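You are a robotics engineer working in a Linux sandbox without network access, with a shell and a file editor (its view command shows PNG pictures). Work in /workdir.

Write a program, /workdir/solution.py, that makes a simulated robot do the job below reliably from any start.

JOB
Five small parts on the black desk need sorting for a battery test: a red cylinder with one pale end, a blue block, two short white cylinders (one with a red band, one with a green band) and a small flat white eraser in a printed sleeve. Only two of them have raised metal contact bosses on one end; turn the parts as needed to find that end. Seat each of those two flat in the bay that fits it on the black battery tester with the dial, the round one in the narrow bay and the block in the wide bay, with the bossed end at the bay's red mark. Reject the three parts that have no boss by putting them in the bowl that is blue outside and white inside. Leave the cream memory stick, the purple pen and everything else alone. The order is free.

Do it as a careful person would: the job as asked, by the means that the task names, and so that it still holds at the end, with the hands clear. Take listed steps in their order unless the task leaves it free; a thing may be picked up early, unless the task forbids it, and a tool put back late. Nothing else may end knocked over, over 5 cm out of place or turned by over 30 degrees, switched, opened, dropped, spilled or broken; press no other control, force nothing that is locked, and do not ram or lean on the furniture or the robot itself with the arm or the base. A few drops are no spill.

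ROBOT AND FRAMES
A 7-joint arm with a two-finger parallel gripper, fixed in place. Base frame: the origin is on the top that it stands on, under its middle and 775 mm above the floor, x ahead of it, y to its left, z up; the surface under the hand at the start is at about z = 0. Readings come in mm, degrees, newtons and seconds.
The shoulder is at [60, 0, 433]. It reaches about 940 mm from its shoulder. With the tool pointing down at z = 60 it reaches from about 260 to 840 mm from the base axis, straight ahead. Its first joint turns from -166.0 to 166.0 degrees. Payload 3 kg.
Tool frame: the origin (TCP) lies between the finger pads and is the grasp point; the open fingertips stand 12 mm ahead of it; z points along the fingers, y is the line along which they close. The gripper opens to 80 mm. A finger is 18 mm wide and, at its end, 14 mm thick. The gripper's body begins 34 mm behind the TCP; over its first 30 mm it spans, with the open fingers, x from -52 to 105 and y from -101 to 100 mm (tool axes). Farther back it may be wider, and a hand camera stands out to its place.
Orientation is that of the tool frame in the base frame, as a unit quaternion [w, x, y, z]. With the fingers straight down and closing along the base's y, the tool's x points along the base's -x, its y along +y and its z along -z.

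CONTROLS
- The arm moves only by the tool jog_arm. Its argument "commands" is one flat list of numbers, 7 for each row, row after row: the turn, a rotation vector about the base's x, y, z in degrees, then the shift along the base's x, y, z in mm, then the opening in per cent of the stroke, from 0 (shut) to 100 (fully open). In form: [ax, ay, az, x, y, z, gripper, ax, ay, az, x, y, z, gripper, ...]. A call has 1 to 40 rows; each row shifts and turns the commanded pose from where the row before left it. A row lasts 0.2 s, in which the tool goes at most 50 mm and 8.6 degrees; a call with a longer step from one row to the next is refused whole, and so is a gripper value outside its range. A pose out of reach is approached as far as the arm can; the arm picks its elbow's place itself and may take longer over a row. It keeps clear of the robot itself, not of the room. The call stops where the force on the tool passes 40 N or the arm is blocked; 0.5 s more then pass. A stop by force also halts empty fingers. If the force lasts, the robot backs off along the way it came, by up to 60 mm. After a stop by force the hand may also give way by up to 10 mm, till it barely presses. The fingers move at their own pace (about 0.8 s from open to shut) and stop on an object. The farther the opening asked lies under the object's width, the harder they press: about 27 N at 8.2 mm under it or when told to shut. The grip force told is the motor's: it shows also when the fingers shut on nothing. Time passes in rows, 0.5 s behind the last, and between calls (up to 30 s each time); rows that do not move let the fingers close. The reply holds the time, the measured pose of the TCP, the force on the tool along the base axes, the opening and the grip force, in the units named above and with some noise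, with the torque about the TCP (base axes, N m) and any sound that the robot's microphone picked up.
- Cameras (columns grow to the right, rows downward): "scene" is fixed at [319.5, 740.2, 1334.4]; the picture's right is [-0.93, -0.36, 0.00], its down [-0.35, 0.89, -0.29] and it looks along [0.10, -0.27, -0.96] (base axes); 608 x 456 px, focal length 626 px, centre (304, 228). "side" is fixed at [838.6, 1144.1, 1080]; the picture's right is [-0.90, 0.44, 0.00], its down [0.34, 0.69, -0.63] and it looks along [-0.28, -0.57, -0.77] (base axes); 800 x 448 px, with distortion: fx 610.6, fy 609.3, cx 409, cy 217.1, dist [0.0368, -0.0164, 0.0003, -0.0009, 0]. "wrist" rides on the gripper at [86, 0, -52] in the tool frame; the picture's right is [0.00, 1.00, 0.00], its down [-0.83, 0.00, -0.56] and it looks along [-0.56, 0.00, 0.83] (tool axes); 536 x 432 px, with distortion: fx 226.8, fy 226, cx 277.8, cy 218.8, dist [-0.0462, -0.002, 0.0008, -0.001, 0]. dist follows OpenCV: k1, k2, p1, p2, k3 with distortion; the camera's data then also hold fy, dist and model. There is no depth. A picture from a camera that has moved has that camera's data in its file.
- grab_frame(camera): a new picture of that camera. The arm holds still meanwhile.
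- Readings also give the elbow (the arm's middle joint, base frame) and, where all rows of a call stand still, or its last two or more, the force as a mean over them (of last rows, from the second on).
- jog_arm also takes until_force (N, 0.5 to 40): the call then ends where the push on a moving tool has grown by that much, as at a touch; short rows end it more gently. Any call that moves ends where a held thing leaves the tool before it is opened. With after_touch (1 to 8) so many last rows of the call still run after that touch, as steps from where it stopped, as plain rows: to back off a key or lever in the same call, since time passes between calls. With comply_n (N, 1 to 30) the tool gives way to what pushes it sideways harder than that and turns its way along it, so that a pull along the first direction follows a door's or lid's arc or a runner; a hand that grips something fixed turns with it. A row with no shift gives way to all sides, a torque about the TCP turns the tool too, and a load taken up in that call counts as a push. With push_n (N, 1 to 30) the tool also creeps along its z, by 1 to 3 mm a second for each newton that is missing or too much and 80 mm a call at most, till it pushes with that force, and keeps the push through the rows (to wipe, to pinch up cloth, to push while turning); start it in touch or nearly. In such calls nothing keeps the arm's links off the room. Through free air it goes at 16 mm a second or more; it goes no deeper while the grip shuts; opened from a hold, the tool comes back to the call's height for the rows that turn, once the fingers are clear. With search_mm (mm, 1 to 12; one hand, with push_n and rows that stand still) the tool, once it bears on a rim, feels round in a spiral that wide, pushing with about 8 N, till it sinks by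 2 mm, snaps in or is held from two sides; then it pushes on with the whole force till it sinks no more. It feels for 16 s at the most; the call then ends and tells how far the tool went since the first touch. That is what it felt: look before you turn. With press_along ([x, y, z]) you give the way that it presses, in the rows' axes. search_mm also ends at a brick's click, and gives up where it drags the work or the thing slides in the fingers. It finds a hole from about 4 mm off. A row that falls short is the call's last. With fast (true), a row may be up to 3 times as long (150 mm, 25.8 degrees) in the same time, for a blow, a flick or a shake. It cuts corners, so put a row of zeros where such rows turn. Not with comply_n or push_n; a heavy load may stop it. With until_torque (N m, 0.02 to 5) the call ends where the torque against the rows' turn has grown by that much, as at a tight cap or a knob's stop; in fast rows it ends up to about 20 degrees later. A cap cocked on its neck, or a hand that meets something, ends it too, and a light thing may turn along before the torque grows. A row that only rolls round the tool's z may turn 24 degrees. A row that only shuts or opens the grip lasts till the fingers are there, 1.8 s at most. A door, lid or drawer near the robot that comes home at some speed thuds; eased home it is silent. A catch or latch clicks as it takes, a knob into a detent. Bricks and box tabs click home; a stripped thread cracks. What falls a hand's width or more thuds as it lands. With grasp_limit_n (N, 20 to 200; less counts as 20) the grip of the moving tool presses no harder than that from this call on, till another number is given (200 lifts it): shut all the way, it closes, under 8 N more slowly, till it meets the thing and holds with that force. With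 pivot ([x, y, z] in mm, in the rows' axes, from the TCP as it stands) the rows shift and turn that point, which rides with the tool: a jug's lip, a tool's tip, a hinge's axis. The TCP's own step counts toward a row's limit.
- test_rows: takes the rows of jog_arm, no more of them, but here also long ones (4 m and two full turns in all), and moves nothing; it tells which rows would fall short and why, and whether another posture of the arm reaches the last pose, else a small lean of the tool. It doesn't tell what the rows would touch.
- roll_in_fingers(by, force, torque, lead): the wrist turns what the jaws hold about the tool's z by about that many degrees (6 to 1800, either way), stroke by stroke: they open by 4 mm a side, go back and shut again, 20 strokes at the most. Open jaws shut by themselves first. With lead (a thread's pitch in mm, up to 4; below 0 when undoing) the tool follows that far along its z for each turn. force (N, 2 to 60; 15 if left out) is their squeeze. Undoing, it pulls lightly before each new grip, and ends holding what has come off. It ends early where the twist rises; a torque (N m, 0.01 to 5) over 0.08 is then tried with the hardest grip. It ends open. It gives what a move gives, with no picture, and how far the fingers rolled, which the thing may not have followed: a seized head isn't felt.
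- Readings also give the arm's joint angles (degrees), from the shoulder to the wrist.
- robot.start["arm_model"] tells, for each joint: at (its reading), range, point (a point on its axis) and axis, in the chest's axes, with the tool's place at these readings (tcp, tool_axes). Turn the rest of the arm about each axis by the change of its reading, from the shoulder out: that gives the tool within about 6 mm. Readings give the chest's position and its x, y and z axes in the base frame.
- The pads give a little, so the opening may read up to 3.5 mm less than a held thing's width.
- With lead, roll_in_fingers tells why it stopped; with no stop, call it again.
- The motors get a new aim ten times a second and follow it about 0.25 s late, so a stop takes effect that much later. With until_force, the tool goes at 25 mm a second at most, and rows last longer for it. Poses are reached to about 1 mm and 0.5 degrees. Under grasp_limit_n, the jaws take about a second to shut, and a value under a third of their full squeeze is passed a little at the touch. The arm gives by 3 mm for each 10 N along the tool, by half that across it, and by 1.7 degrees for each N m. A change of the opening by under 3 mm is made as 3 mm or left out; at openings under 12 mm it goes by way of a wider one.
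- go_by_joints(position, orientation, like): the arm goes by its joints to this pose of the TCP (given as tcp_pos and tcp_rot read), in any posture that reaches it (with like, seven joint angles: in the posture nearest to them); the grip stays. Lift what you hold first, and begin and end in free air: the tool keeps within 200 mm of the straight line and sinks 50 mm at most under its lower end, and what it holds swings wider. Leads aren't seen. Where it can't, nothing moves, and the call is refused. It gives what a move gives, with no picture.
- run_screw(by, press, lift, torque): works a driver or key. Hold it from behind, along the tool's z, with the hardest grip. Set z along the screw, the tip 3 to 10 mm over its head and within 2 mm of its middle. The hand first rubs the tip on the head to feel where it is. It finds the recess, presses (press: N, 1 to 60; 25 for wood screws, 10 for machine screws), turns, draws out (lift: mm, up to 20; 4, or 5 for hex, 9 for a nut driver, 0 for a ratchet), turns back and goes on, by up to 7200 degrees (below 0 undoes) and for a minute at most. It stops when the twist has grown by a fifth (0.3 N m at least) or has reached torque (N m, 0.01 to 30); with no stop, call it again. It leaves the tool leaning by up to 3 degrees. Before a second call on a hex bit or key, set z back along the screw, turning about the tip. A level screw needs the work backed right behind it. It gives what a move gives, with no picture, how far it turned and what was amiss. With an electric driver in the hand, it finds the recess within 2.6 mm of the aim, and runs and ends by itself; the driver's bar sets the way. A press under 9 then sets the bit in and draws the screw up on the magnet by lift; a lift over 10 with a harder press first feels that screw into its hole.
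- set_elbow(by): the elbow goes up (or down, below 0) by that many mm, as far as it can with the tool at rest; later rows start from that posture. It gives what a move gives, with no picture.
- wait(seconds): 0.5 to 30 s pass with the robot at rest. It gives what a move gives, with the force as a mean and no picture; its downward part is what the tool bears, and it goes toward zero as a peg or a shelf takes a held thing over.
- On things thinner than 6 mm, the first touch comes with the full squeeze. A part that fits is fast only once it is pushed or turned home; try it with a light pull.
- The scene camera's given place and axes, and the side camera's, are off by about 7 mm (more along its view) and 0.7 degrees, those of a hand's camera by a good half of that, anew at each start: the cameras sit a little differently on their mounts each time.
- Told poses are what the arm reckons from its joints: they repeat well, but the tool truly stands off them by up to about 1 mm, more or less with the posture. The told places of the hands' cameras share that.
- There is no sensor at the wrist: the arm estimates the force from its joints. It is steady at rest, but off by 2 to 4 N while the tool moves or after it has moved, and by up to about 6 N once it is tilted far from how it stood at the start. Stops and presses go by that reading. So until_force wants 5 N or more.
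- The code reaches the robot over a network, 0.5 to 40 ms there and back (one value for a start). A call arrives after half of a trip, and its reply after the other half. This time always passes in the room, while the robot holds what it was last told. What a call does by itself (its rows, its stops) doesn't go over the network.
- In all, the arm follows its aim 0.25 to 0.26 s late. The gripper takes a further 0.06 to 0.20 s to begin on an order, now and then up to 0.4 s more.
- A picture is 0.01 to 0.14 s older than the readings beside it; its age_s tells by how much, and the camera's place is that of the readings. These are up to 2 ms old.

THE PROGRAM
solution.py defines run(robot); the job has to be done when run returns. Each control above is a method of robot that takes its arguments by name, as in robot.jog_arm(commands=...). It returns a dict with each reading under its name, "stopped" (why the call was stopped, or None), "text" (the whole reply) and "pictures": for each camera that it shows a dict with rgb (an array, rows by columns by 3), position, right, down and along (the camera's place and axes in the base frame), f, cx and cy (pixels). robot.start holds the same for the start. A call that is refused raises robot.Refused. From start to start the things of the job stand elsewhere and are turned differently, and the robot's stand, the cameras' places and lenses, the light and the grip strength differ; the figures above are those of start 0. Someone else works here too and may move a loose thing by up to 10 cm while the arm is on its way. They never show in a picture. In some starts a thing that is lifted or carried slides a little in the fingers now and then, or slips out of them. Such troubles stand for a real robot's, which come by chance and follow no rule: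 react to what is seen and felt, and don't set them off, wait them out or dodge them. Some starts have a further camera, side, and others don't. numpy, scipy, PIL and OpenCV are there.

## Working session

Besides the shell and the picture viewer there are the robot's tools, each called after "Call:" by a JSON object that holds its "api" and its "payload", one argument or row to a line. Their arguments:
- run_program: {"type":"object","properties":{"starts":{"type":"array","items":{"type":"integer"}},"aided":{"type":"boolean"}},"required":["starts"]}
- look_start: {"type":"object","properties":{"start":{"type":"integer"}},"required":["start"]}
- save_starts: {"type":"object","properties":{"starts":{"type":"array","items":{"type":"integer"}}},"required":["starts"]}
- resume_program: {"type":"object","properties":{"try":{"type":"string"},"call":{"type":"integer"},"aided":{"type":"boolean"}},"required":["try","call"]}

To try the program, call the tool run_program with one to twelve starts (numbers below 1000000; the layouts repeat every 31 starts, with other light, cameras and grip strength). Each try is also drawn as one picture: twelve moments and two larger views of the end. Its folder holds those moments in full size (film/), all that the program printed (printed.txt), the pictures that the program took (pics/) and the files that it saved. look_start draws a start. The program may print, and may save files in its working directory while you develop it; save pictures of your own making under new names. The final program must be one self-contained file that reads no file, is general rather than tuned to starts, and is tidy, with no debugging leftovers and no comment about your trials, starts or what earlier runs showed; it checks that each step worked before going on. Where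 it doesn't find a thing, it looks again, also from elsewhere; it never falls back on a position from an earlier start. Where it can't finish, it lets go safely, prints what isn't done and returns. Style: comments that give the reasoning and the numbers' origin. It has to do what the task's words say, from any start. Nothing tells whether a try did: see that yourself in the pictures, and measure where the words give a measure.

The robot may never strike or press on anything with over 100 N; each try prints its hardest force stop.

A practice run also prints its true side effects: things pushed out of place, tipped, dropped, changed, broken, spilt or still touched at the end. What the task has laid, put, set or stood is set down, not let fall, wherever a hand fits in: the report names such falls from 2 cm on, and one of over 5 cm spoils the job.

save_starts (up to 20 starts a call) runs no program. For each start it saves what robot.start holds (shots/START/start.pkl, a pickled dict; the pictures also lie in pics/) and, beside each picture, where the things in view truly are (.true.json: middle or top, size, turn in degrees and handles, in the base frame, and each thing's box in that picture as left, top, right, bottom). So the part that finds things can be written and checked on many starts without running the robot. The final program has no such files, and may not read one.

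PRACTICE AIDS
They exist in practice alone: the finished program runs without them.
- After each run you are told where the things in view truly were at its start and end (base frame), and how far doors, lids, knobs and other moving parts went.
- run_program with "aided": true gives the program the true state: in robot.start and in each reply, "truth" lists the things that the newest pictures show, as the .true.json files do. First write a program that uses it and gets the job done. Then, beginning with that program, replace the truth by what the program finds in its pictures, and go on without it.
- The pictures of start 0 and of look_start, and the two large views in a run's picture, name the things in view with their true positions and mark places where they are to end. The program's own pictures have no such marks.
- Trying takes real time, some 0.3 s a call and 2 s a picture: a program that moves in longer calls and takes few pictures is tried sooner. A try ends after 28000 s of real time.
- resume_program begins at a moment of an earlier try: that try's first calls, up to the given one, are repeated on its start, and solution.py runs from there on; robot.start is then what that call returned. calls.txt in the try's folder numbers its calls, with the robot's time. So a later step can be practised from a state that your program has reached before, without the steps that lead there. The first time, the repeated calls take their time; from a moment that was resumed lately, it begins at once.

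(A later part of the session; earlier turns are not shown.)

```bash
cd /workdir; ls; ls src dev runs; cat src/10_geometry.py src/20_arm.py
```

```text
dev
pics
runs
shots
solution.py
src
start0
dev:
ba.py
common.py
devlib.py
e1.py
e2.py
e3.py
e4.py
e5.py
e6.py
kin0.py
load.py
mk.py
mont.py
o1.py
o2.py
o3.py
o4.py
o5.py
o6.py
sph0.py
t_feas.py
t_room.py
tab.py
tab2.py
v1.py
v2.py
v3.py
v4.py
v5.py
world0.py

runs:
003_start3
004_start13
005_start0
006_start15
007_start0
008_start0
009_start0
010_start0
011_start3
012_start0
013_start33
013_start39
013_start43
013_start44
013_start45
013_start47
013_start54
013_start59
013_start60
013_start62
014_start0
015_start0
016_start60
017_start0

src:
10_geometry.py
20_arm.py
30_plan.py
35_grasp.py
40_camera.py
50_room.py
70_motion.py
from collections import namedtuple

import cv2
import numpy as np
from numpy.linalg import inv, norm
from scipy.optimize import least_squares
from scipy.spatial.transform import Rotation


# ======================================================================================
# Geometry. Lengths are mm, angles degrees; a pose is a 4 x 4 matrix in the base frame.
# ======================================================================================

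def shift(x=0.0, y=0.0, z=0.0):
    """A translation; arrays give a stack of them, here and in `turn`."""
    x, y, z = np.broadcast_arrays(x, y, z)
    T = np.tile(np.eye(4), x.shape + (1, 1))
    T[..., :3, 3] = np.stack([x, y, z], -1)
    return T


def turn(axis, angle):
    angle = np.radians(angle)
    i, j = {'x': (1, 2), 'y': (2, 0), 'z': (0, 1)}[axis]
    T = np.tile(np.eye(4), np.shape(angle) + (1, 1))
    T[..., i, i] = T[..., j, j] = np.cos(angle)
    T[..., j, i], T[..., i, j] = np.sin(angle), -np.sin(angle)
    return T


def level(x, y, yaw, z=0.0):
    return shift(x, y, z) @ turn('z', yaw)


def hand_down(yaw, pitch=0.0, roll=0.0):
    """The tool with the fingers down and the camera on the side `yaw`. A positive pitch
    leans the wrist away from the camera, a positive roll leans it to the tool's +y."""
    return turn('z', yaw) @ turn('x', 180) @ turn('y', pitch) @ turn('x', roll)


def apply(T, points):
    points = np.asarray(points, float)
    return points @ np.swapaxes(T[..., :3, :3], -1, -2) + (T[..., None, :3, 3] if points.ndim > 1 else T[..., :3, 3])


def heading(T):
    return np.degrees(np.arctan2(T[..., 1, 0], T[..., 0, 0]))


def unit(v):
    return v / np.maximum(norm(v, axis=-1, keepdims=True), 1e-9)


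def wrap(angle, period=360):
    return (angle + period / 2) % period - period / 2
# ======================================================================================
# The arm: kinematics, and its body as spheres.
# ======================================================================================

# Link table (a, d, twist) of this 7-joint arm and the map from the joint readings to its
# angles. They agree with robot.start["arm_model"] and give the told TCP within 0.3 mm.
LINKS = [(0, 0, 0), (0, 0, -90), (0, 316, 90), (82.5, 0, 90), (-82.5, 384, -90), (0, 0, 90), (88, 0, 90)]
LINK_POSES = [shift(a) @ turn('x', twist) @ shift(z=d) for a, d, twist in LINKS]
JOINT_SIGN = np.array([1, 1, 1, -1, 1, -1, 1])
JOINT_ZERO = np.array([0, 0, 0, 0, 0, 180, 45])
JOINT_LOW = np.array([-164, -99, -164, 6, -164, -33, -209.0])
JOINT_HIGH = np.array([164, 99, 164, 174, 164, 179, 119.0])
SHOULDER = shift(60, 0, 433)
TOOL = level(0, 0, 135, 207)
FINGERTIP = 12.0        # the fingertips stand this far ahead of the TCP


def link_frames(q):
    """For postures q (n x 7): the poses of the seven links and of the tool (n x 8 x 4 x 4)."""
    turns = turn('z', np.atleast_2d(q) * JOINT_SIGN + JOINT_ZERO)
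    frames, T = [], SHOULDER
    for i, link in enumerate(LINK_POSES):
        T = T @ link @ turns[:, i]
        frames.append(T)
    return np.stack(frames + [T @ TOOL], 1)


def tool_pose(q):
    return link_frames(q)[0, -1]


def solve_postures(targets, seeds, rounds=40):
    """Damped least squares from each seed to its tool pose: (postures, which arrived).
    Like the robot's own control it takes the least joint motion, so from a seed nearby it
    also foretells where a straight jog leaves the elbow."""
    q = np.array(seeds, float)
    targets = np.broadcast_to(targets, (len(q), 4, 4))
    busy = np.arange(len(q))
    for _ in range(rounds):
        F = link_frames(q[busy])
        tool, goal = F[:, 7], targets[busy]
        twist = Rotation.from_matrix(goal[:, :3, :3] @ tool[:, :3, :3].transpose(0, 2, 1)).as_rotvec()
        error = np.c_[(goal[:, :3, 3] - tool[:, :3, 3]) / 300, twist]    # 300 mm count as a radian
        size = norm(error, axis=1)
        far = size > 3e-4
        busy, F, error, size = busy[far], F[far], error[far], size[far]
        if not len(busy):
            break
        axes = F[:, :7, :3, 2] * JOINT_SIGN[:, None]
        J = np.concatenate([np.cross(axes, F[:, 7:, :3, 3] - F[:, :7, :3, 3]) / 300, axes], 2)
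        damping = (1e-5 + 0.05 * size ** 2)[:, None, None] * np.eye(6)
        step = J @ np.linalg.solve(J.transpose(0, 2, 1) @ J + damping, error[..., None])
        q[busy] = np.clip(q[busy] + np.degrees(step[..., 0]), JOINT_LOW, JOINT_HIGH)
    arrived = np.ones(len(q), bool)
    arrived[busy] = False
    return q, arrived


def chain(link, start, end, count, radius, end_radius=None):
    radii = np.linspace(radius, end_radius or radius, count)
    return [(link, *p, r) for p, r in zip(np.linspace(start, end, count), radii)]


# Spheres (link, x, y, z, radius) fitted to the robot's outline in the cameras' pictures.
ARM_SPHERES = (
    chain(0, (0, 0, -190), (0, -20, -90), 3, 60) + chain(0, (0, -30, -30), (0, -75, 0), 2, 60)
    + chain(1, (0, 0, 30), (0, 0, 75), 2, 60) + chain(1, (0, -60, 45), (0, -190, 0), 4, 60)
    + chain(2, (0, 0, -110), (50, 30, -40), 3, 60) + chain(2, (82, 20, 0), (82, 58, 0), 2, 59)
    + chain(3, (0, 0, 20), (0, 0, 58), 2, 59) + chain(3, (-40, 40, 35), (-82, 110, 0), 3, 60)
    + chain(4, (0, 0, -255), (0, 15, -205), 2, 58) + chain(4, (0, 45, -175), (0, 75, -125), 3, 52, 42)
    + chain(4, (0, 82, -100), (0, 85, -45), 3, 42, 45) + chain(4, (0, 55, 0), (0, 85, 0), 2, 52)
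    + chain(5, (0, 0, -25), (0, 0, 15), 2, 50) + chain(5, (45, 12, 0), (45, 12, 0), 1, 50)
    + chain(5, (88, -35, 0), (88, 42, 0), 4, 50) + chain(6, (0, 0, 78), (0, 0, 78), 1, 52)
    + chain(6, (30, 45, 82), (48, 58, 82), 2, 26) + chain(6, (45, 30, 82), (58, 48, 82), 2, 26))
# The gripper's body and lower edges, the box on its back, the camera with its bracket.
HAND_SPHERES = (
    chain(7, (0, -76, -75), (0, 76, -75), 7, 28) + chain(7, (0, 55, -105), (0, 92, -95), 3, 13)
    + chain(7, (-8, -90, -44), (-8, 90, -44), 16, 11) + chain(7, (8, -90, -44), (8, 90, -44), 16, 11)
    + chain(7, (-40, -5, -60), (-40, 5, -60), 2, 17) + chain(7, (-37, 0, -78), (-37, 0, -78), 1, 23)
    + chain(7, (35, 0, -100), (70, 0, -75), 3, 13) + chain(7, (91, -6, -65), (91, 6, -65), 2, 19))
# One finger; its y counts from the pad's face.
FINGER_SPHERES = (
    chain(7, (-4, 5, 7), (4, 5, 7), 2, 5) + chain(7, (-4, 9, 7), (4, 9, 7), 2, 5)
    + chain(7, (0, 7, -2), (0, 16, -28), 4, 9.5, 12))
SPHERES = np.array(ARM_SPHERES + HAND_SPHERES + 2 * FINGER_SPHERES)
SPHERE_LINK = SPHERES[:, 0].astype(int)
SPHERE_SIDE = np.repeat([0, 1, -1], [len(ARM_SPHERES + HAND_SPHERES)] + 2 * [len(FINGER_SPHERES)])
# The tool's place is known better than the elbow's, so a gap at the hand or at a finger
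# counts for more than the same gap at the arm.
SPHERE_WEIGHT = np.where(SPHERE_SIDE != 0, 4.0, np.where(SPHERE_LINK == 7, 2.0, 1.0))


def sphere_offsets(opening):
    """Each sphere's place on its link; an array of openings gives a stack of them."""
    offsets = np.tile(SPHERES[:, 1:4], np.shape(opening) + (1, 1))
    finger = SPHERE_SIDE != 0
    offsets[..., finger, 1] = (SPHERES[finger, 2] + np.asarray(opening)[..., None] / 2) * SPHERE_SIDE[finger]
    return offsets


def sphere_centres(frames, opening):
    offsets = sphere_offsets(opening)
    centres = np.empty((len(frames), len(SPHERES), 3))
    for link in range(8):
        centres[:, SPHERE_LINK == link] = apply(frames[:, link], offsets[..., SPHERE_LINK == link, :])
    return centres


def solid(T, x, y, z, grow=0.0, hollow=False):
    """An upright box over the ranges x, y, z of the level frame T. `grow` rounds it out
    sideways (a point grows into a cylinder); `hollow` leaves only that outer wall."""
    centre = apply(T, (np.mean(x), np.mean(y), np.mean(z)))
    return (*centre, T[0, 0], T[1, 0], np.ptp(x) / 2, np.ptp(y) / 2, np.ptp(z) / 2, grow, hollow)


def distances(points, solids):
    """Signed distance of every point (... x 3) to every solid (... x m)."""
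    cx, cy, cz, cos, sin, hx, hy, hz, grow, hollow = np.asarray(solids, np.float32).T
    x, y, z = (points[..., i, None].astype(np.float32) for i in range(3))
    x, y = x - cx, y - cy
    u, v = np.abs(x * cos + y * sin) - hx, np.abs(y * cos - x * sin) - hy
    across = np.hypot(np.maximum(u, 0), np.maximum(v, 0)) + np.minimum(np.maximum(u, v), 0) - grow
    across = np.where(hollow > 0, np.abs(across + 3) - 3, across)
    height = np.abs(z - cz) - hz
    return np.hypot(np.maximum(across, 0), np.maximum(height, 0)) + np.minimum(np.maximum(across, height), 0)


def cast(origins, rays, solids):
    """How far each ray (... x 3) runs till it enters each solid (... x m); inf for a miss."""
    cx, cy, cz, cos, sin, hx, hy, hz, grow, _ = np.asarray(solids, np.float32).T
    x, y, z = (np.asarray(origins, np.float32)[..., i, None] - c for i, c in enumerate((cx, cy, cz)))
    a, b, c = (rays[..., i, None].astype(np.float32) for i in range(3))
    # The box is cut by the circle round it, which makes a grown point a cylinder.
    flat = a * a + b * b + 1e-9
    middle = -(x * a + y * b) / flat
    square = middle ** 2 - (x * x + y * y - (np.hypot(hx, hy) + grow) ** 2) / flat
    half = np.sqrt(np.maximum(square, 0))
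    enter, leave = middle - half, middle + half
    for start, rate, size in ((x * cos + y * sin, a * cos + b * sin, hx + grow),
                              (y * cos - x * sin, b * cos - a * sin, hy + grow), (z, c, hz)):
        rate = 1 / np.where(np.abs(rate) < 1e-6, 1e-6, rate)
        middle, half = -start * rate, size * np.abs(rate)
        enter, leave = np.maximum(enter, middle - half), np.minimum(leave, middle + half)
    return np.where((enter < leave) & (enter > 0), enter, np.inf)


# The robot's own stand, measured in the pictures: plate, foot, the arm's base, camera post.
# The robot refuses to come within 5 mm of its plate, so the plate is given 3 mm more.
BASE = np.eye(4)
STAND = [solid(BASE, (-200, 150), (-125, 213), (70, 103), 3), solid(BASE, (0, 0), (0, 0), (0, 70), 105),
         solid(BASE, (-20, 68), (-15, 15), (100, 240), 84), solid(BASE, (-165, -165), (180, 180), (100, 1300), 35)]
```

```bash
cd /workdir; cat src/30_plan.py src/35_grasp.py src/40_camera.py
```

```text
# ======================================================================================
# Planning: postures and joint paths that keep clear of a list of solids.
# ======================================================================================

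MOVING = np.flatnonzero(SPHERE_LINK >= 2)       # the first two links never leave the stand
NEAR_BASE = np.flatnonzero(SPHERE_LINK <= 1)
NEAR_HAND = np.flatnonzero(SPHERE_LINK >= 4)
HAND = np.flatnonzero(SPHERE_LINK == 7)
WRIST = np.array(chain(7, (0, 0, -129), (0, 0, -249), 5, 50))
# About how far a degree of each joint carries the parts beyond it, in mm.
JOINT_REACH = np.array([9, 9, 6, 7, 4, 4, 2.0])
PLENTY = 40.0       # larger gaps than this all count alike


class Space:
    """The room as the arm meets it. The fingers and the load may come right up to the
    `supports`; `load` is (points in the tool frame, radius) of a held part."""

    def __init__(self, solids, opening, load=None, supports=()):
        self.solids = np.array([*solids, *supports], np.float32)
        self.support = np.arange(len(self.solids)) >= len(solids)
        self.opening, self.load = opening, load

    def least_gap(self, centres, radius, weight, finger, tools):
        if self.load is not None:
            count = len(self.load[0])
            centres = np.concatenate([centres, apply(tools, self.load[0])], 1)
            radius, weight = np.r_[radius, [self.load[1]] * count], np.r_[weight, [4.0] * count]
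            finger = np.r_[finger, [True] * count]
        gaps = np.full(centres.shape[:2], PLENTY)
        top = self.solids[:, 2] + self.solids[:, 7]
        for low, high in ((-np.inf, 25), (25, 125), (125, np.inf)):     # low things meet few spheres
            band = (top > low) & (top <= high)
            if band.any():
                i, k = np.nonzero(centres[..., 2] - radius - PLENTY / weight < top[band].max())
                far = distances(centres[i, k], self.solids[band])
                far[finger[k, None] & self.support[band]] = np.inf
                gaps[i, k] = np.minimum(gaps[i, k], (far.min(1) - radius[k]) * weight[k])
        return gaps.min(1)

    def clearance(self, q, opening=None):
        """The smallest weighted gap of each posture, to the room and to the arm itself."""
        q = np.atleast_2d(q)
        frames = link_frames(q)
        centres, radius = sphere_centres(frames, self.opening if opening is None else opening), SPHERES[:, 4]
        least = self.least_gap(centres[:, MOVING], radius[MOVING], SPHERE_WEIGHT[MOVING],
                               SPHERE_SIDE[MOVING] != 0, frames[:, 7])
        a, b = centres[:, NEAR_HAND], centres[:, NEAR_BASE]
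        square = (a * a).sum(2)[:, :, None] + (b * b).sum(2)[:, None] - 2 * a @ b.transpose(0, 2, 1)
        own = np.sqrt(np.maximum(square, 0)) - radius[NEAR_HAND, None] - radius[NEAR_BASE]
        return np.minimum(least, own.min((1, 2)))

    def hand_clearance(self, tools, opening=None):
        """The same for what is rigid with the hand, at tool poses: a cheap first sieve."""
        offsets = sphere_offsets(self.opening if opening is None else opening)[..., HAND, :]
        centres = np.concatenate([apply(tools, offsets), apply(tools, WRIST[:, 1:4])], 1)
        return self.least_gap(centres, np.r_[SPHERES[HAND, 4], WRIST[:, 4]], np.r_[SPHERE_WEIGHT[HAND], [1.0] * 5],
                              np.r_[SPHERE_SIDE[HAND] != 0, [False] * 5], tools)


def travel(a, b):
    return norm((np.asarray(a) - b) * JOINT_REACH, axis=-1)


def between(a, b, spacing=14.0):
    return np.linspace(a, b, int(travel(a, b) / spacing) + 2)


def connect(space, start, goal, margin, rng, tries):
    """Two random trees grown towards each other (RRT-Connect); a list of postures or None."""
    def grow(tree, target, longest):
        nodes, parents = tree
        near = int(np.argmin(travel(np.array(nodes), target)))
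        way = between(nodes[near], target)[1:]
        free = 0
        while free < min(len(way), longest):
            ok = space.clearance(way[free:free + 12]) >= margin
            free += len(ok) if ok.all() else int(np.argmin(ok))
            if not ok.all():
                break
        if free:
            nodes.append(way[free - 1])
            parents.append(near)
        return free > 0, free == len(way)

    def branch(tree):
        path, i = [], len(tree[0]) - 1
        while i >= 0:
            path.append(tree[0][i])
            i = tree[1][i]
        return path

    trees = [([start], [-1]), ([goal], [-1])]
    for i in range(tries):
        this, other = trees[i % 2], trees[1 - i % 2]
        # Samples round the trees' own nodes find the way out of a narrow place sooner.
        around = this[0][rng.integers(len(this[0]))]
        spread = rng.choice([60, 150, 400]) / JOINT_REACH
        sample = np.clip(around + rng.normal(size=7) * spread, JOINT_LOW + 2, JOINT_HIGH - 2)
        if grow(this, sample, 24)[0] and grow(other, this[0][-1], 1000)[1]:
            return branch(trees[0])[::-1] + branch(trees[1])[1:]
    return None


def plan_path(space, start, goal, rng):
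    """A short joint path with room to spare, as a list of postures, or None."""
    ends = space.clearance([start, goal]).min()
    wanted = 30.0

    def cost(a, b):
        way = between(a, b)
        gaps = space.clearance(way)
        price = 1 + 12 * np.maximum(1 - gaps / wanted, 0) ** 2
        if space.load is not None:      # a part that slips should not fall far
            price += np.maximum(link_frames(way)[:, 7, 2, 3] - 110, 0) / 100
        return np.inf if gaps.min() < margin else 25 + travel(a, b) * price.mean()

    if space.clearance(between(start, goal)).min() >= min(wanted, ends - 0.5) and travel(start, goal) < 400:
        return [start, goal]
    for share, tries in ((1.0, 1500), (0.6, 3000), (0.35, 5000)):
        margin = min(20 * share, ends - 1)
        path = [start, goal] if np.isfinite(cost(start, goal)) else connect(space, start, goal, margin, rng, tries)
        if path:
            break
    else:
        return None
    # Random improvement: drop a corner, move one, or bend a straight piece.
    costs = [cost(a, b) for a, b in zip(path, path[1:])]
    for _ in range(150 + 40 * min(len(path), 12)):
        i = rng.integers(len(path) - 1)
        j = min(i + rng.integers(1, 4), len(path) - 1)
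        if j > i + 1 and rng.random() < 0.3:
            piece = [path[i], path[j]]
        else:
            middle = path[i + 1] + rng.random() * 0.5 * ((path[i] + path[j]) / 2 - path[i + 1])
            if j == i + 1:
                middle = path[i] + rng.uniform(0.1, 0.9) * (path[j] - path[i])
            middle = middle + rng.normal(size=7) * rng.choice([6, 20, 45]) / JOINT_REACH
            piece = [path[i], np.clip(middle, JOINT_LOW + 2, JOINT_HIGH - 2), path[j]]
        new = [cost(a, b) for a, b in zip(piece, piece[1:])]
        if sum(new) < sum(costs[i:j]):
            path[i:j + 1], costs[i:j] = piece, new
    return path


Choice = namedtuple('Choice', 'score gap posture poses opening x')


def worth(gap):
    """What a weighted gap is worth: no more beyond 25, and under 10 each step counts threefold."""
    return np.minimum(gap, 25) + 2 * np.minimum(gap - 10, 0)


def choose_posture(space, family, bounds, q_now, rng, samples=1500, hurry=1.0):
    """The best way to do something that leaves some freedom, as a Choice, or None.

    `family(x)` turns rows of free parameters within `bounds` into (poses, opening, merit): for
    each row the tool poses that the hand passes by straight jogs, the fingers' opening, and how
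    well that row suits the purpose. To the merit come the clearance, the distance from the
    joints' ends and a little for a short way. Random rows are bred for a few generations,
    first for the hand alone, which is cheap, then for the whole arm."""
    low, high = np.array(bounds, float).T

    def mutate(x, spread):
        return np.clip(x + rng.normal(size=x.shape) * (high - low) * spread * rng.random((len(x), 1)), low, high)

    def rate_hand(x):
        poses, opening, merit = family(x)
        return merit + worth(np.minimum(*(space.hand_clearance(poses[:, k], opening) for k in (0, -1))))

    def rate_arm(x, seeds):
        first, ok = solve_postures(family(x)[0][:, 0], seeds)
        x, first = x[ok], first[ok]
        if not len(x):
            return x, first, np.zeros(0), np.zeros(0)
        poses, opening, merit = family(x)
        q, gap, slack = first, np.full(len(x), np.inf), np.full(len(x), np.inf)
        for k in range(poses.shape[1]):
            q, ok = solve_postures(poses[:, k], q, 8)
            gap = np.minimum(gap, np.where(ok, space.clearance(q, opening), -99))
            slack = np.minimum(slack, np.minimum(q - JOINT_LOW, JOINT_HIGH - q).min(1))
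        # With joint 6 near 0 the wrist is stretched, and a small jog swings joints 5 and 7 far.
        score = (merit + worth(gap) + 2 * np.minimum(slack - 6, 0) - 0.3 * np.maximum(8 - np.abs(first[:, 5]), 0)
                 - hurry * travel(first, q_now) / 120)
        return x, first, score, gap

    x = rng.uniform(low, high, (samples, len(low)))
    score = rate_hand(x)
    x, score = x[np.argsort(-score)[:150]], np.sort(score)[::-1][:150]
    for spread in (0.15, 0.1, 0.1, 0.05):       # each row improves on its own, so they stay varied
        trial = mutate(x, spread)
        new = rate_hand(trial)
        x[new > score], score = trial[new > score], np.maximum(new, score)
    x = np.repeat(x, 6, 0)
    seeds = rng.uniform(JOINT_LOW, JOINT_HIGH, (len(x), 7))
    seeds[::6] = q_now
    pool = rate_arm(x, seeds)
    if not len(pool[0]):
        return None
    for keep, spread in ((80, 0.12), (60, 0.1), (40, 0.08), (30, 0.06), (20, 0.04), (20, 0.03), (10, 0.02), (10, 0.01)):
        pool = [a[np.argsort(-pool[2])[:keep]] for a in pool]
        x, seeds = (np.repeat(a, 240 // keep, 0) for a in pool[:2])
        young = rate_arm(mutate(x, spread), seeds + rng.normal(size=seeds.shape) * 150 * spread)
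        pool = [np.concatenate(pair) for pair in zip(pool, young)]
    x, q, score, gap = (a[np.argmax(pool[2])] for a in pool)
    poses, opening, _ = family(x[None])
    return Choice(score, gap, q, poses[0], float(np.ravel(opening)[0]), x)
# ======================================================================================
# The parts, the tester and the bowl, and the ways to hold a part and to put it down.
# ======================================================================================

class Part:
    """One of the five parts. Its pose has x along its length, towards the bosses if any."""

    def __init__(self, name, size, is_round, bay=None):
        self.name, self.size, self.round, self.bay = name, np.array(size, float), is_round, bay
        self.pose = None
        self.done = False

    def outline(self, T):
        """Spheres that stand for the part at pose T: (centres, radius)."""
        radius = self.size.min() / 2
        reach = self.size / 2 - radius
        spots = np.array([(x, y, z) for x in (-1, -0.5, 0, 0.5, 1) for y, z in ((-1, -1), (1, 1))]) * reach
        return apply(T, spots), radius + (0 if self.round else 1.5)

    def solid(self):
        length, width, height = self.size / 2
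        return solid(self.pose, (-length, length), (-width, width), (-height, height))


# The tester's frame: origin under its middle, x to the right, y towards the dial. The red
# marks are at the bays' -y ends. All measures are from close pictures of it.
NARROW_BAY, WIDE_BAY = level(-40, -26, -90, 39), level(32, -26, -90, 39)     # floors; x points at the mark
TESTER_TOP, BAY_WALL = 34.0, 42.0
BOWL_RADIUS, BOWL_HEIGHT, BOWL_FLOOR = 75.0, 68.0, 7.5
TIP_GAP = 1.3       # the tool stands up to 1 mm off its told pose, so the fingertips stop this short


def tester_solids(T):
    """The case, the dial and button, and the two bays up to their contact tabs."""
    return [solid(T, (-75, 75), (-85, 85), (0, TESTER_TOP + 1)), solid(T, (-68, 60), (32, 82), (0, 43)),
            solid(T @ NARROW_BAY, (-30, 30), (-12, 12), (-7, 7)), solid(T @ WIDE_BAY, (-30, 30), (-19, 19), (-7, 7))]


def bowl_solid(centre, hollow=False):
    return solid(shift(*centre), (0, 0), (0, 0), (0, BOWL_HEIGHT), BOWL_RADIUS, hollow)


def sin(angle):
    return np.sin(np.radians(angle))


def cos(angle):
    return np.cos(np.radians(angle))


def tip_height(tools, opening):
    """The height of the fingers' lowest corner; a finger ends 18 mm wide and 14 mm thick."""
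    up = tools[..., 2, :]
    return up[..., 3] + FINGERTIP * up[..., 2] - 9 * np.abs(up[..., 0]) - (opening / 2 + 14) * np.abs(up[..., 1])


def span(part, skew):
    """How wide the part is between the pads when they are turned by `skew` from its sides."""
    length, width, _ = part.size
    s, c = np.abs(sin(skew)), np.abs(cos(skew))
    return np.minimum((24 * s + width) / np.maximum(c, 1e-3), length * s + width * c)


def approach(grasp):
    """The grasp with the pose before it: back along the fingers, until their tips are 32 mm
    higher, which is above anything that lies flat on the desk."""
    back = 32 / np.maximum(-grasp[:, 2, 2], 0.6)
    return np.stack([grasp @ shift(z=-back), grasp @ shift(z=-back / 2), grasp], 1)


def any_grasp(part):
    """(family, bounds) of the ways to lift a part whose turn does not matter: by its sides,
    by its ends, or in between, where it either swings into line or is held by its corners."""
    length, _, height = part.size

    def family(x):
        yaw, pitch, roll, along, spare = x.T
        skew = np.abs(wrap(yaw, 180))
        along = along * (length / 2 - 9) * np.clip(1 - skew / 40, 0, 1)
        opening = np.minimum(span(part, skew) + 2 * spare, 80)
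        tool = hand_down(yaw, pitch, roll) @ shift(z=-FINGERTIP)
        rise = TIP_GAP - tip_height(tool, opening)
        contact = 5 * sin(pitch)        # a leaning pad meets the part with its lower corner
        grasp = part.pose @ shift(along + contact * cos(yaw), contact * sin(yaw), rise - height / 2) @ tool
        awkward = np.minimum(0.004 * skew ** 2, 2 + 0.03 * (90 - skew) ** 2)
        merit = -np.minimum(awkward, 25 if part.round else 12) - 0.003 * pitch ** 2 - 0.2 * roll ** 2 - 0.02 * along ** 2
        return approach(grasp), opening, merit - 0.8 * (7 - spare) ** 2

    return family, [(-180, 180), (-35, 50), (-6, 6), (-1, 1), (3.5, 7)]


def side_hold(part, flip, pitch, along, depth):
    """The tool in the part's frame when the pads lie on its sides and reach `depth` under its top."""
    rise = part.size[2] / 2 - depth + 9 * np.abs(sin(pitch))
    return shift(along + 5 * sin(pitch) * cos(flip), 0, rise) @ hand_down(flip, pitch) @ shift(z=-FINGERTIP)


def hold_merit(part, pitch, along, depth):
    """A cylinder needs the pads past its axis; the block is safe with 8 mm of its height."""
    short = np.maximum(11 - depth, 0) * 2 if part.round else np.maximum(8 - depth, 0)
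    return -0.003 * pitch ** 2 - 0.02 * along ** 2 - 0.6 * short ** 2


def side_grasp(part, hold, along, skew, roll):
    """(poses, opening, merit) for getting that hold where the part lies. The hand may come
    skew to it, as the closing pads swing it into line while both their edges meet its sides."""
    length, width, height = part.size
    roll = roll * part.round
    opening = span(part, skew) + 11
    grasp = part.pose @ shift(along) @ turn('z', skew) @ turn('x', roll) @ shift(-along) @ hold
    too_low = np.maximum(part.pose[2, 3] - height / 2 + TIP_GAP - tip_height(grasp, opening), 0)
    overhang = np.maximum(11 + width / 2 * np.abs(sin(skew)) - (length / 2 - np.abs(along)) * cos(skew), 0)
    merit = -0.004 * skew ** 2 - 0.03 * roll ** 2 - 30 * too_low - overhang * np.minimum(np.abs(skew) / 5, 4)
    return approach(shift(z=too_low) @ grasp), opening, merit


def seating(part, bay, hold, roll, tail):
    """(poses, opening, merit) for letting go of the part in its bay. Where the hand has no
    room, the part is let go with one lower edge in place and the other a few mm up."""
    length, width, height = part.size / 2
    roll, tail = np.broadcast_arrays(roll, tail)
    edge = shift(np.sign(tail) * length, 0 if part.round else -np.sign(roll) * width, 0)
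    if part.round:
        rest = edge @ turn('y', tail) @ inv(edge) @ shift(z=height) @ turn('x', roll)
    else:
        rest = edge @ turn('y', tail) @ turn('x', roll) @ inv(edge) @ shift(z=height)
    opening = np.full(roll.shape, part.size[1] + 6)
    tool = bay @ rest @ hold
    lift = np.maximum(BAY_WALL + TIP_GAP - tip_height(tool, opening), 0.5)
    fall = rest[:, 2, 3] - height + lift
    poses = np.stack([shift(z=lift + up) @ tool for up in (22, 10, 0)], 1)
    return poses, opening, -0.8 * fall - 0.1 * fall ** 2 - 0.005 * roll ** 2
# ======================================================================================
# Pictures.
# ======================================================================================

class Picture:
    """One picture with its camera. `pose` has x to the right, y down and z along the view."""

    def __init__(self, data, posture, opening, correction=np.eye(4)):
        self.rgb = np.asarray(data['rgb'], np.float32)[..., :3]
        self.told = shift(*data['position'])
        axes = np.array([data['right'], data['down'], data['along']], float).T
        self.told[:3, :3] = Rotation.from_matrix(axes).as_matrix()
        self.pose = self.told @ correction
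        self.focal = np.array([data['f'], data.get('fy', data['f'])], float)
        self.centre = np.array([data['cx'], data['cy']], float)
        self.dist = np.array(data.get('dist', [0] * 5), float)
        self.size = np.array(self.rgb.shape[1::-1])
        self.posture, self.opening = posture, opening       # how the arm stood

    @property
    def place(self):
        return self.pose[:3, 3]

    def project(self, points, pose=None):
        """Pixels (... x 2) of points; those behind or far beside the camera land far outside."""
        pose = self.pose if pose is None else pose
        p = (np.asarray(points, float) - pose[:3, 3]) @ pose[:3, :3]
        depth = np.maximum(p[..., 2], 1e-3)
        x, y = p[..., 0] / depth, p[..., 1] / depth
        k1, k2, p1, p2, k3 = self.dist
        r2 = np.minimum(x * x + y * y, 3.0)
        gain = 1 + r2 * (k1 + r2 * (k2 + r2 * k3))
        x, y = np.clip(x, -9, 9), np.clip(y, -9, 9)
        return np.stack([x * gain + 2 * p1 * x * y + p2 * (r2 + 2 * x * x),
                         y * gain + 2 * p2 * x * y + p1 * (r2 + 2 * y * y)], -1) * self.focal + self.centre

    def rays(self, pixels):
        pixels = np.asarray(pixels, float)
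        K = np.array([[self.focal[0], 0, self.centre[0]], [0, self.focal[1], self.centre[1]], [0, 0, 1]])
        flat = cv2.undistortPointsIter(pixels.reshape(-1, 1, 2), K, self.dist, None, None, (3, 20, 1e-7))[:, 0]
        return unit(np.c_[flat, np.ones(len(flat))] @ self.pose[:3, :3].T).reshape(pixels.shape[:-1] + (3,))

    def on_level(self, pixels, z):
        rays = self.rays(pixels)
        return self.place + rays * ((z - self.place[2]) / np.minimum(rays[..., 2:], -1e-3))

    def inside(self, pixels, border=2):
        return ((pixels >= border) & (pixels <= self.size - 1 - border)).all(-1)

    def robot_mask(self):
        """The pixels that the arm may cover, with a margin for the camera's own error."""
        centres = sphere_centres(link_frames(self.posture), self.opening)[0]
        far = norm(centres - self.place, axis=1)
        on_hand = far.min() < 40
        mask = np.zeros(self.size[::-1], np.uint8)
        ring = np.linspace(0, 2 * np.pi, 16)[:, None]
        for centre, radius, distance, link in zip(centres, SPHERES[:, 4], far, SPHERE_LINK):
            way = (centre - self.place) / distance
            if distance < radius + 25 or way @ self.pose[:3, 2] < 0.35:
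                continue
            radius += 1.5 if on_hand and link == 7 else 6 + 0.012 * distance
            side = unit(np.cross(way, self.pose[:3, 0]))
            outline = self.project(centre + radius * (np.cos(ring) * side + np.sin(ring) * np.cross(way, side)))
            cv2.fillConvexPoly(mask, cv2.convexHull(np.round(outline).astype(np.int32)), 1)
        return mask > 0


def in_sight(places, points, solids):
    """Whether no solid lies between each place and each point; both broadcast as ... x 3."""
    way = points - places
    return cast(places, unit(way), solids).min(-1) > norm(way, axis=-1) - 6


def viewing(mount, spots, solids, distance, yaw=(-180, 180), slant=15):
    """(family, bounds) of hand poses whose camera shows the spots from about that distance,
    no more than about `slant` off the vertical, in the part of its picture above the fingers."""
    target = spots.mean(0)

    def family(x):
        yaw, pitch, roll, u, v, far = x.T
        camera = hand_down(yaw, pitch, roll) @ mount
        way = (camera[:, :3, :3] @ unit(np.c_[u, v, np.ones(len(x))])[..., None])[..., 0]
        camera[:, :3, 3] = target - way * (far * distance)[:, None]
        p = apply(inv(camera), spots)
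        framed = (np.abs(p[..., 0]) < p[..., 2]) & (p[..., 1] > -0.85 * p[..., 2]) & (p[..., 1] < 0.28 * p[..., 2])
        seen = (framed & in_sight(camera[:, None, :3, 3], spots, solids)).mean(1)
        lean = np.degrees(np.arccos(-way[:, 2]))
        merit = 60 * (seen - 1) - 0.01 * np.maximum(lean - slant, 0) ** 2 - 30 * np.log(far) ** 2
        return (camera @ inv(mount))[:, None], np.full(len(x), LOOKING), merit - 0.001 * (pitch ** 2 + 3 * roll ** 2)

    return family, [yaw, (-15, 55), (-30, 30), (-0.4, 0.4), (-0.55, 0.1), (0.75, 1.8)]


LOOKING = 40.0      # the fingers' opening while they are not needed
```

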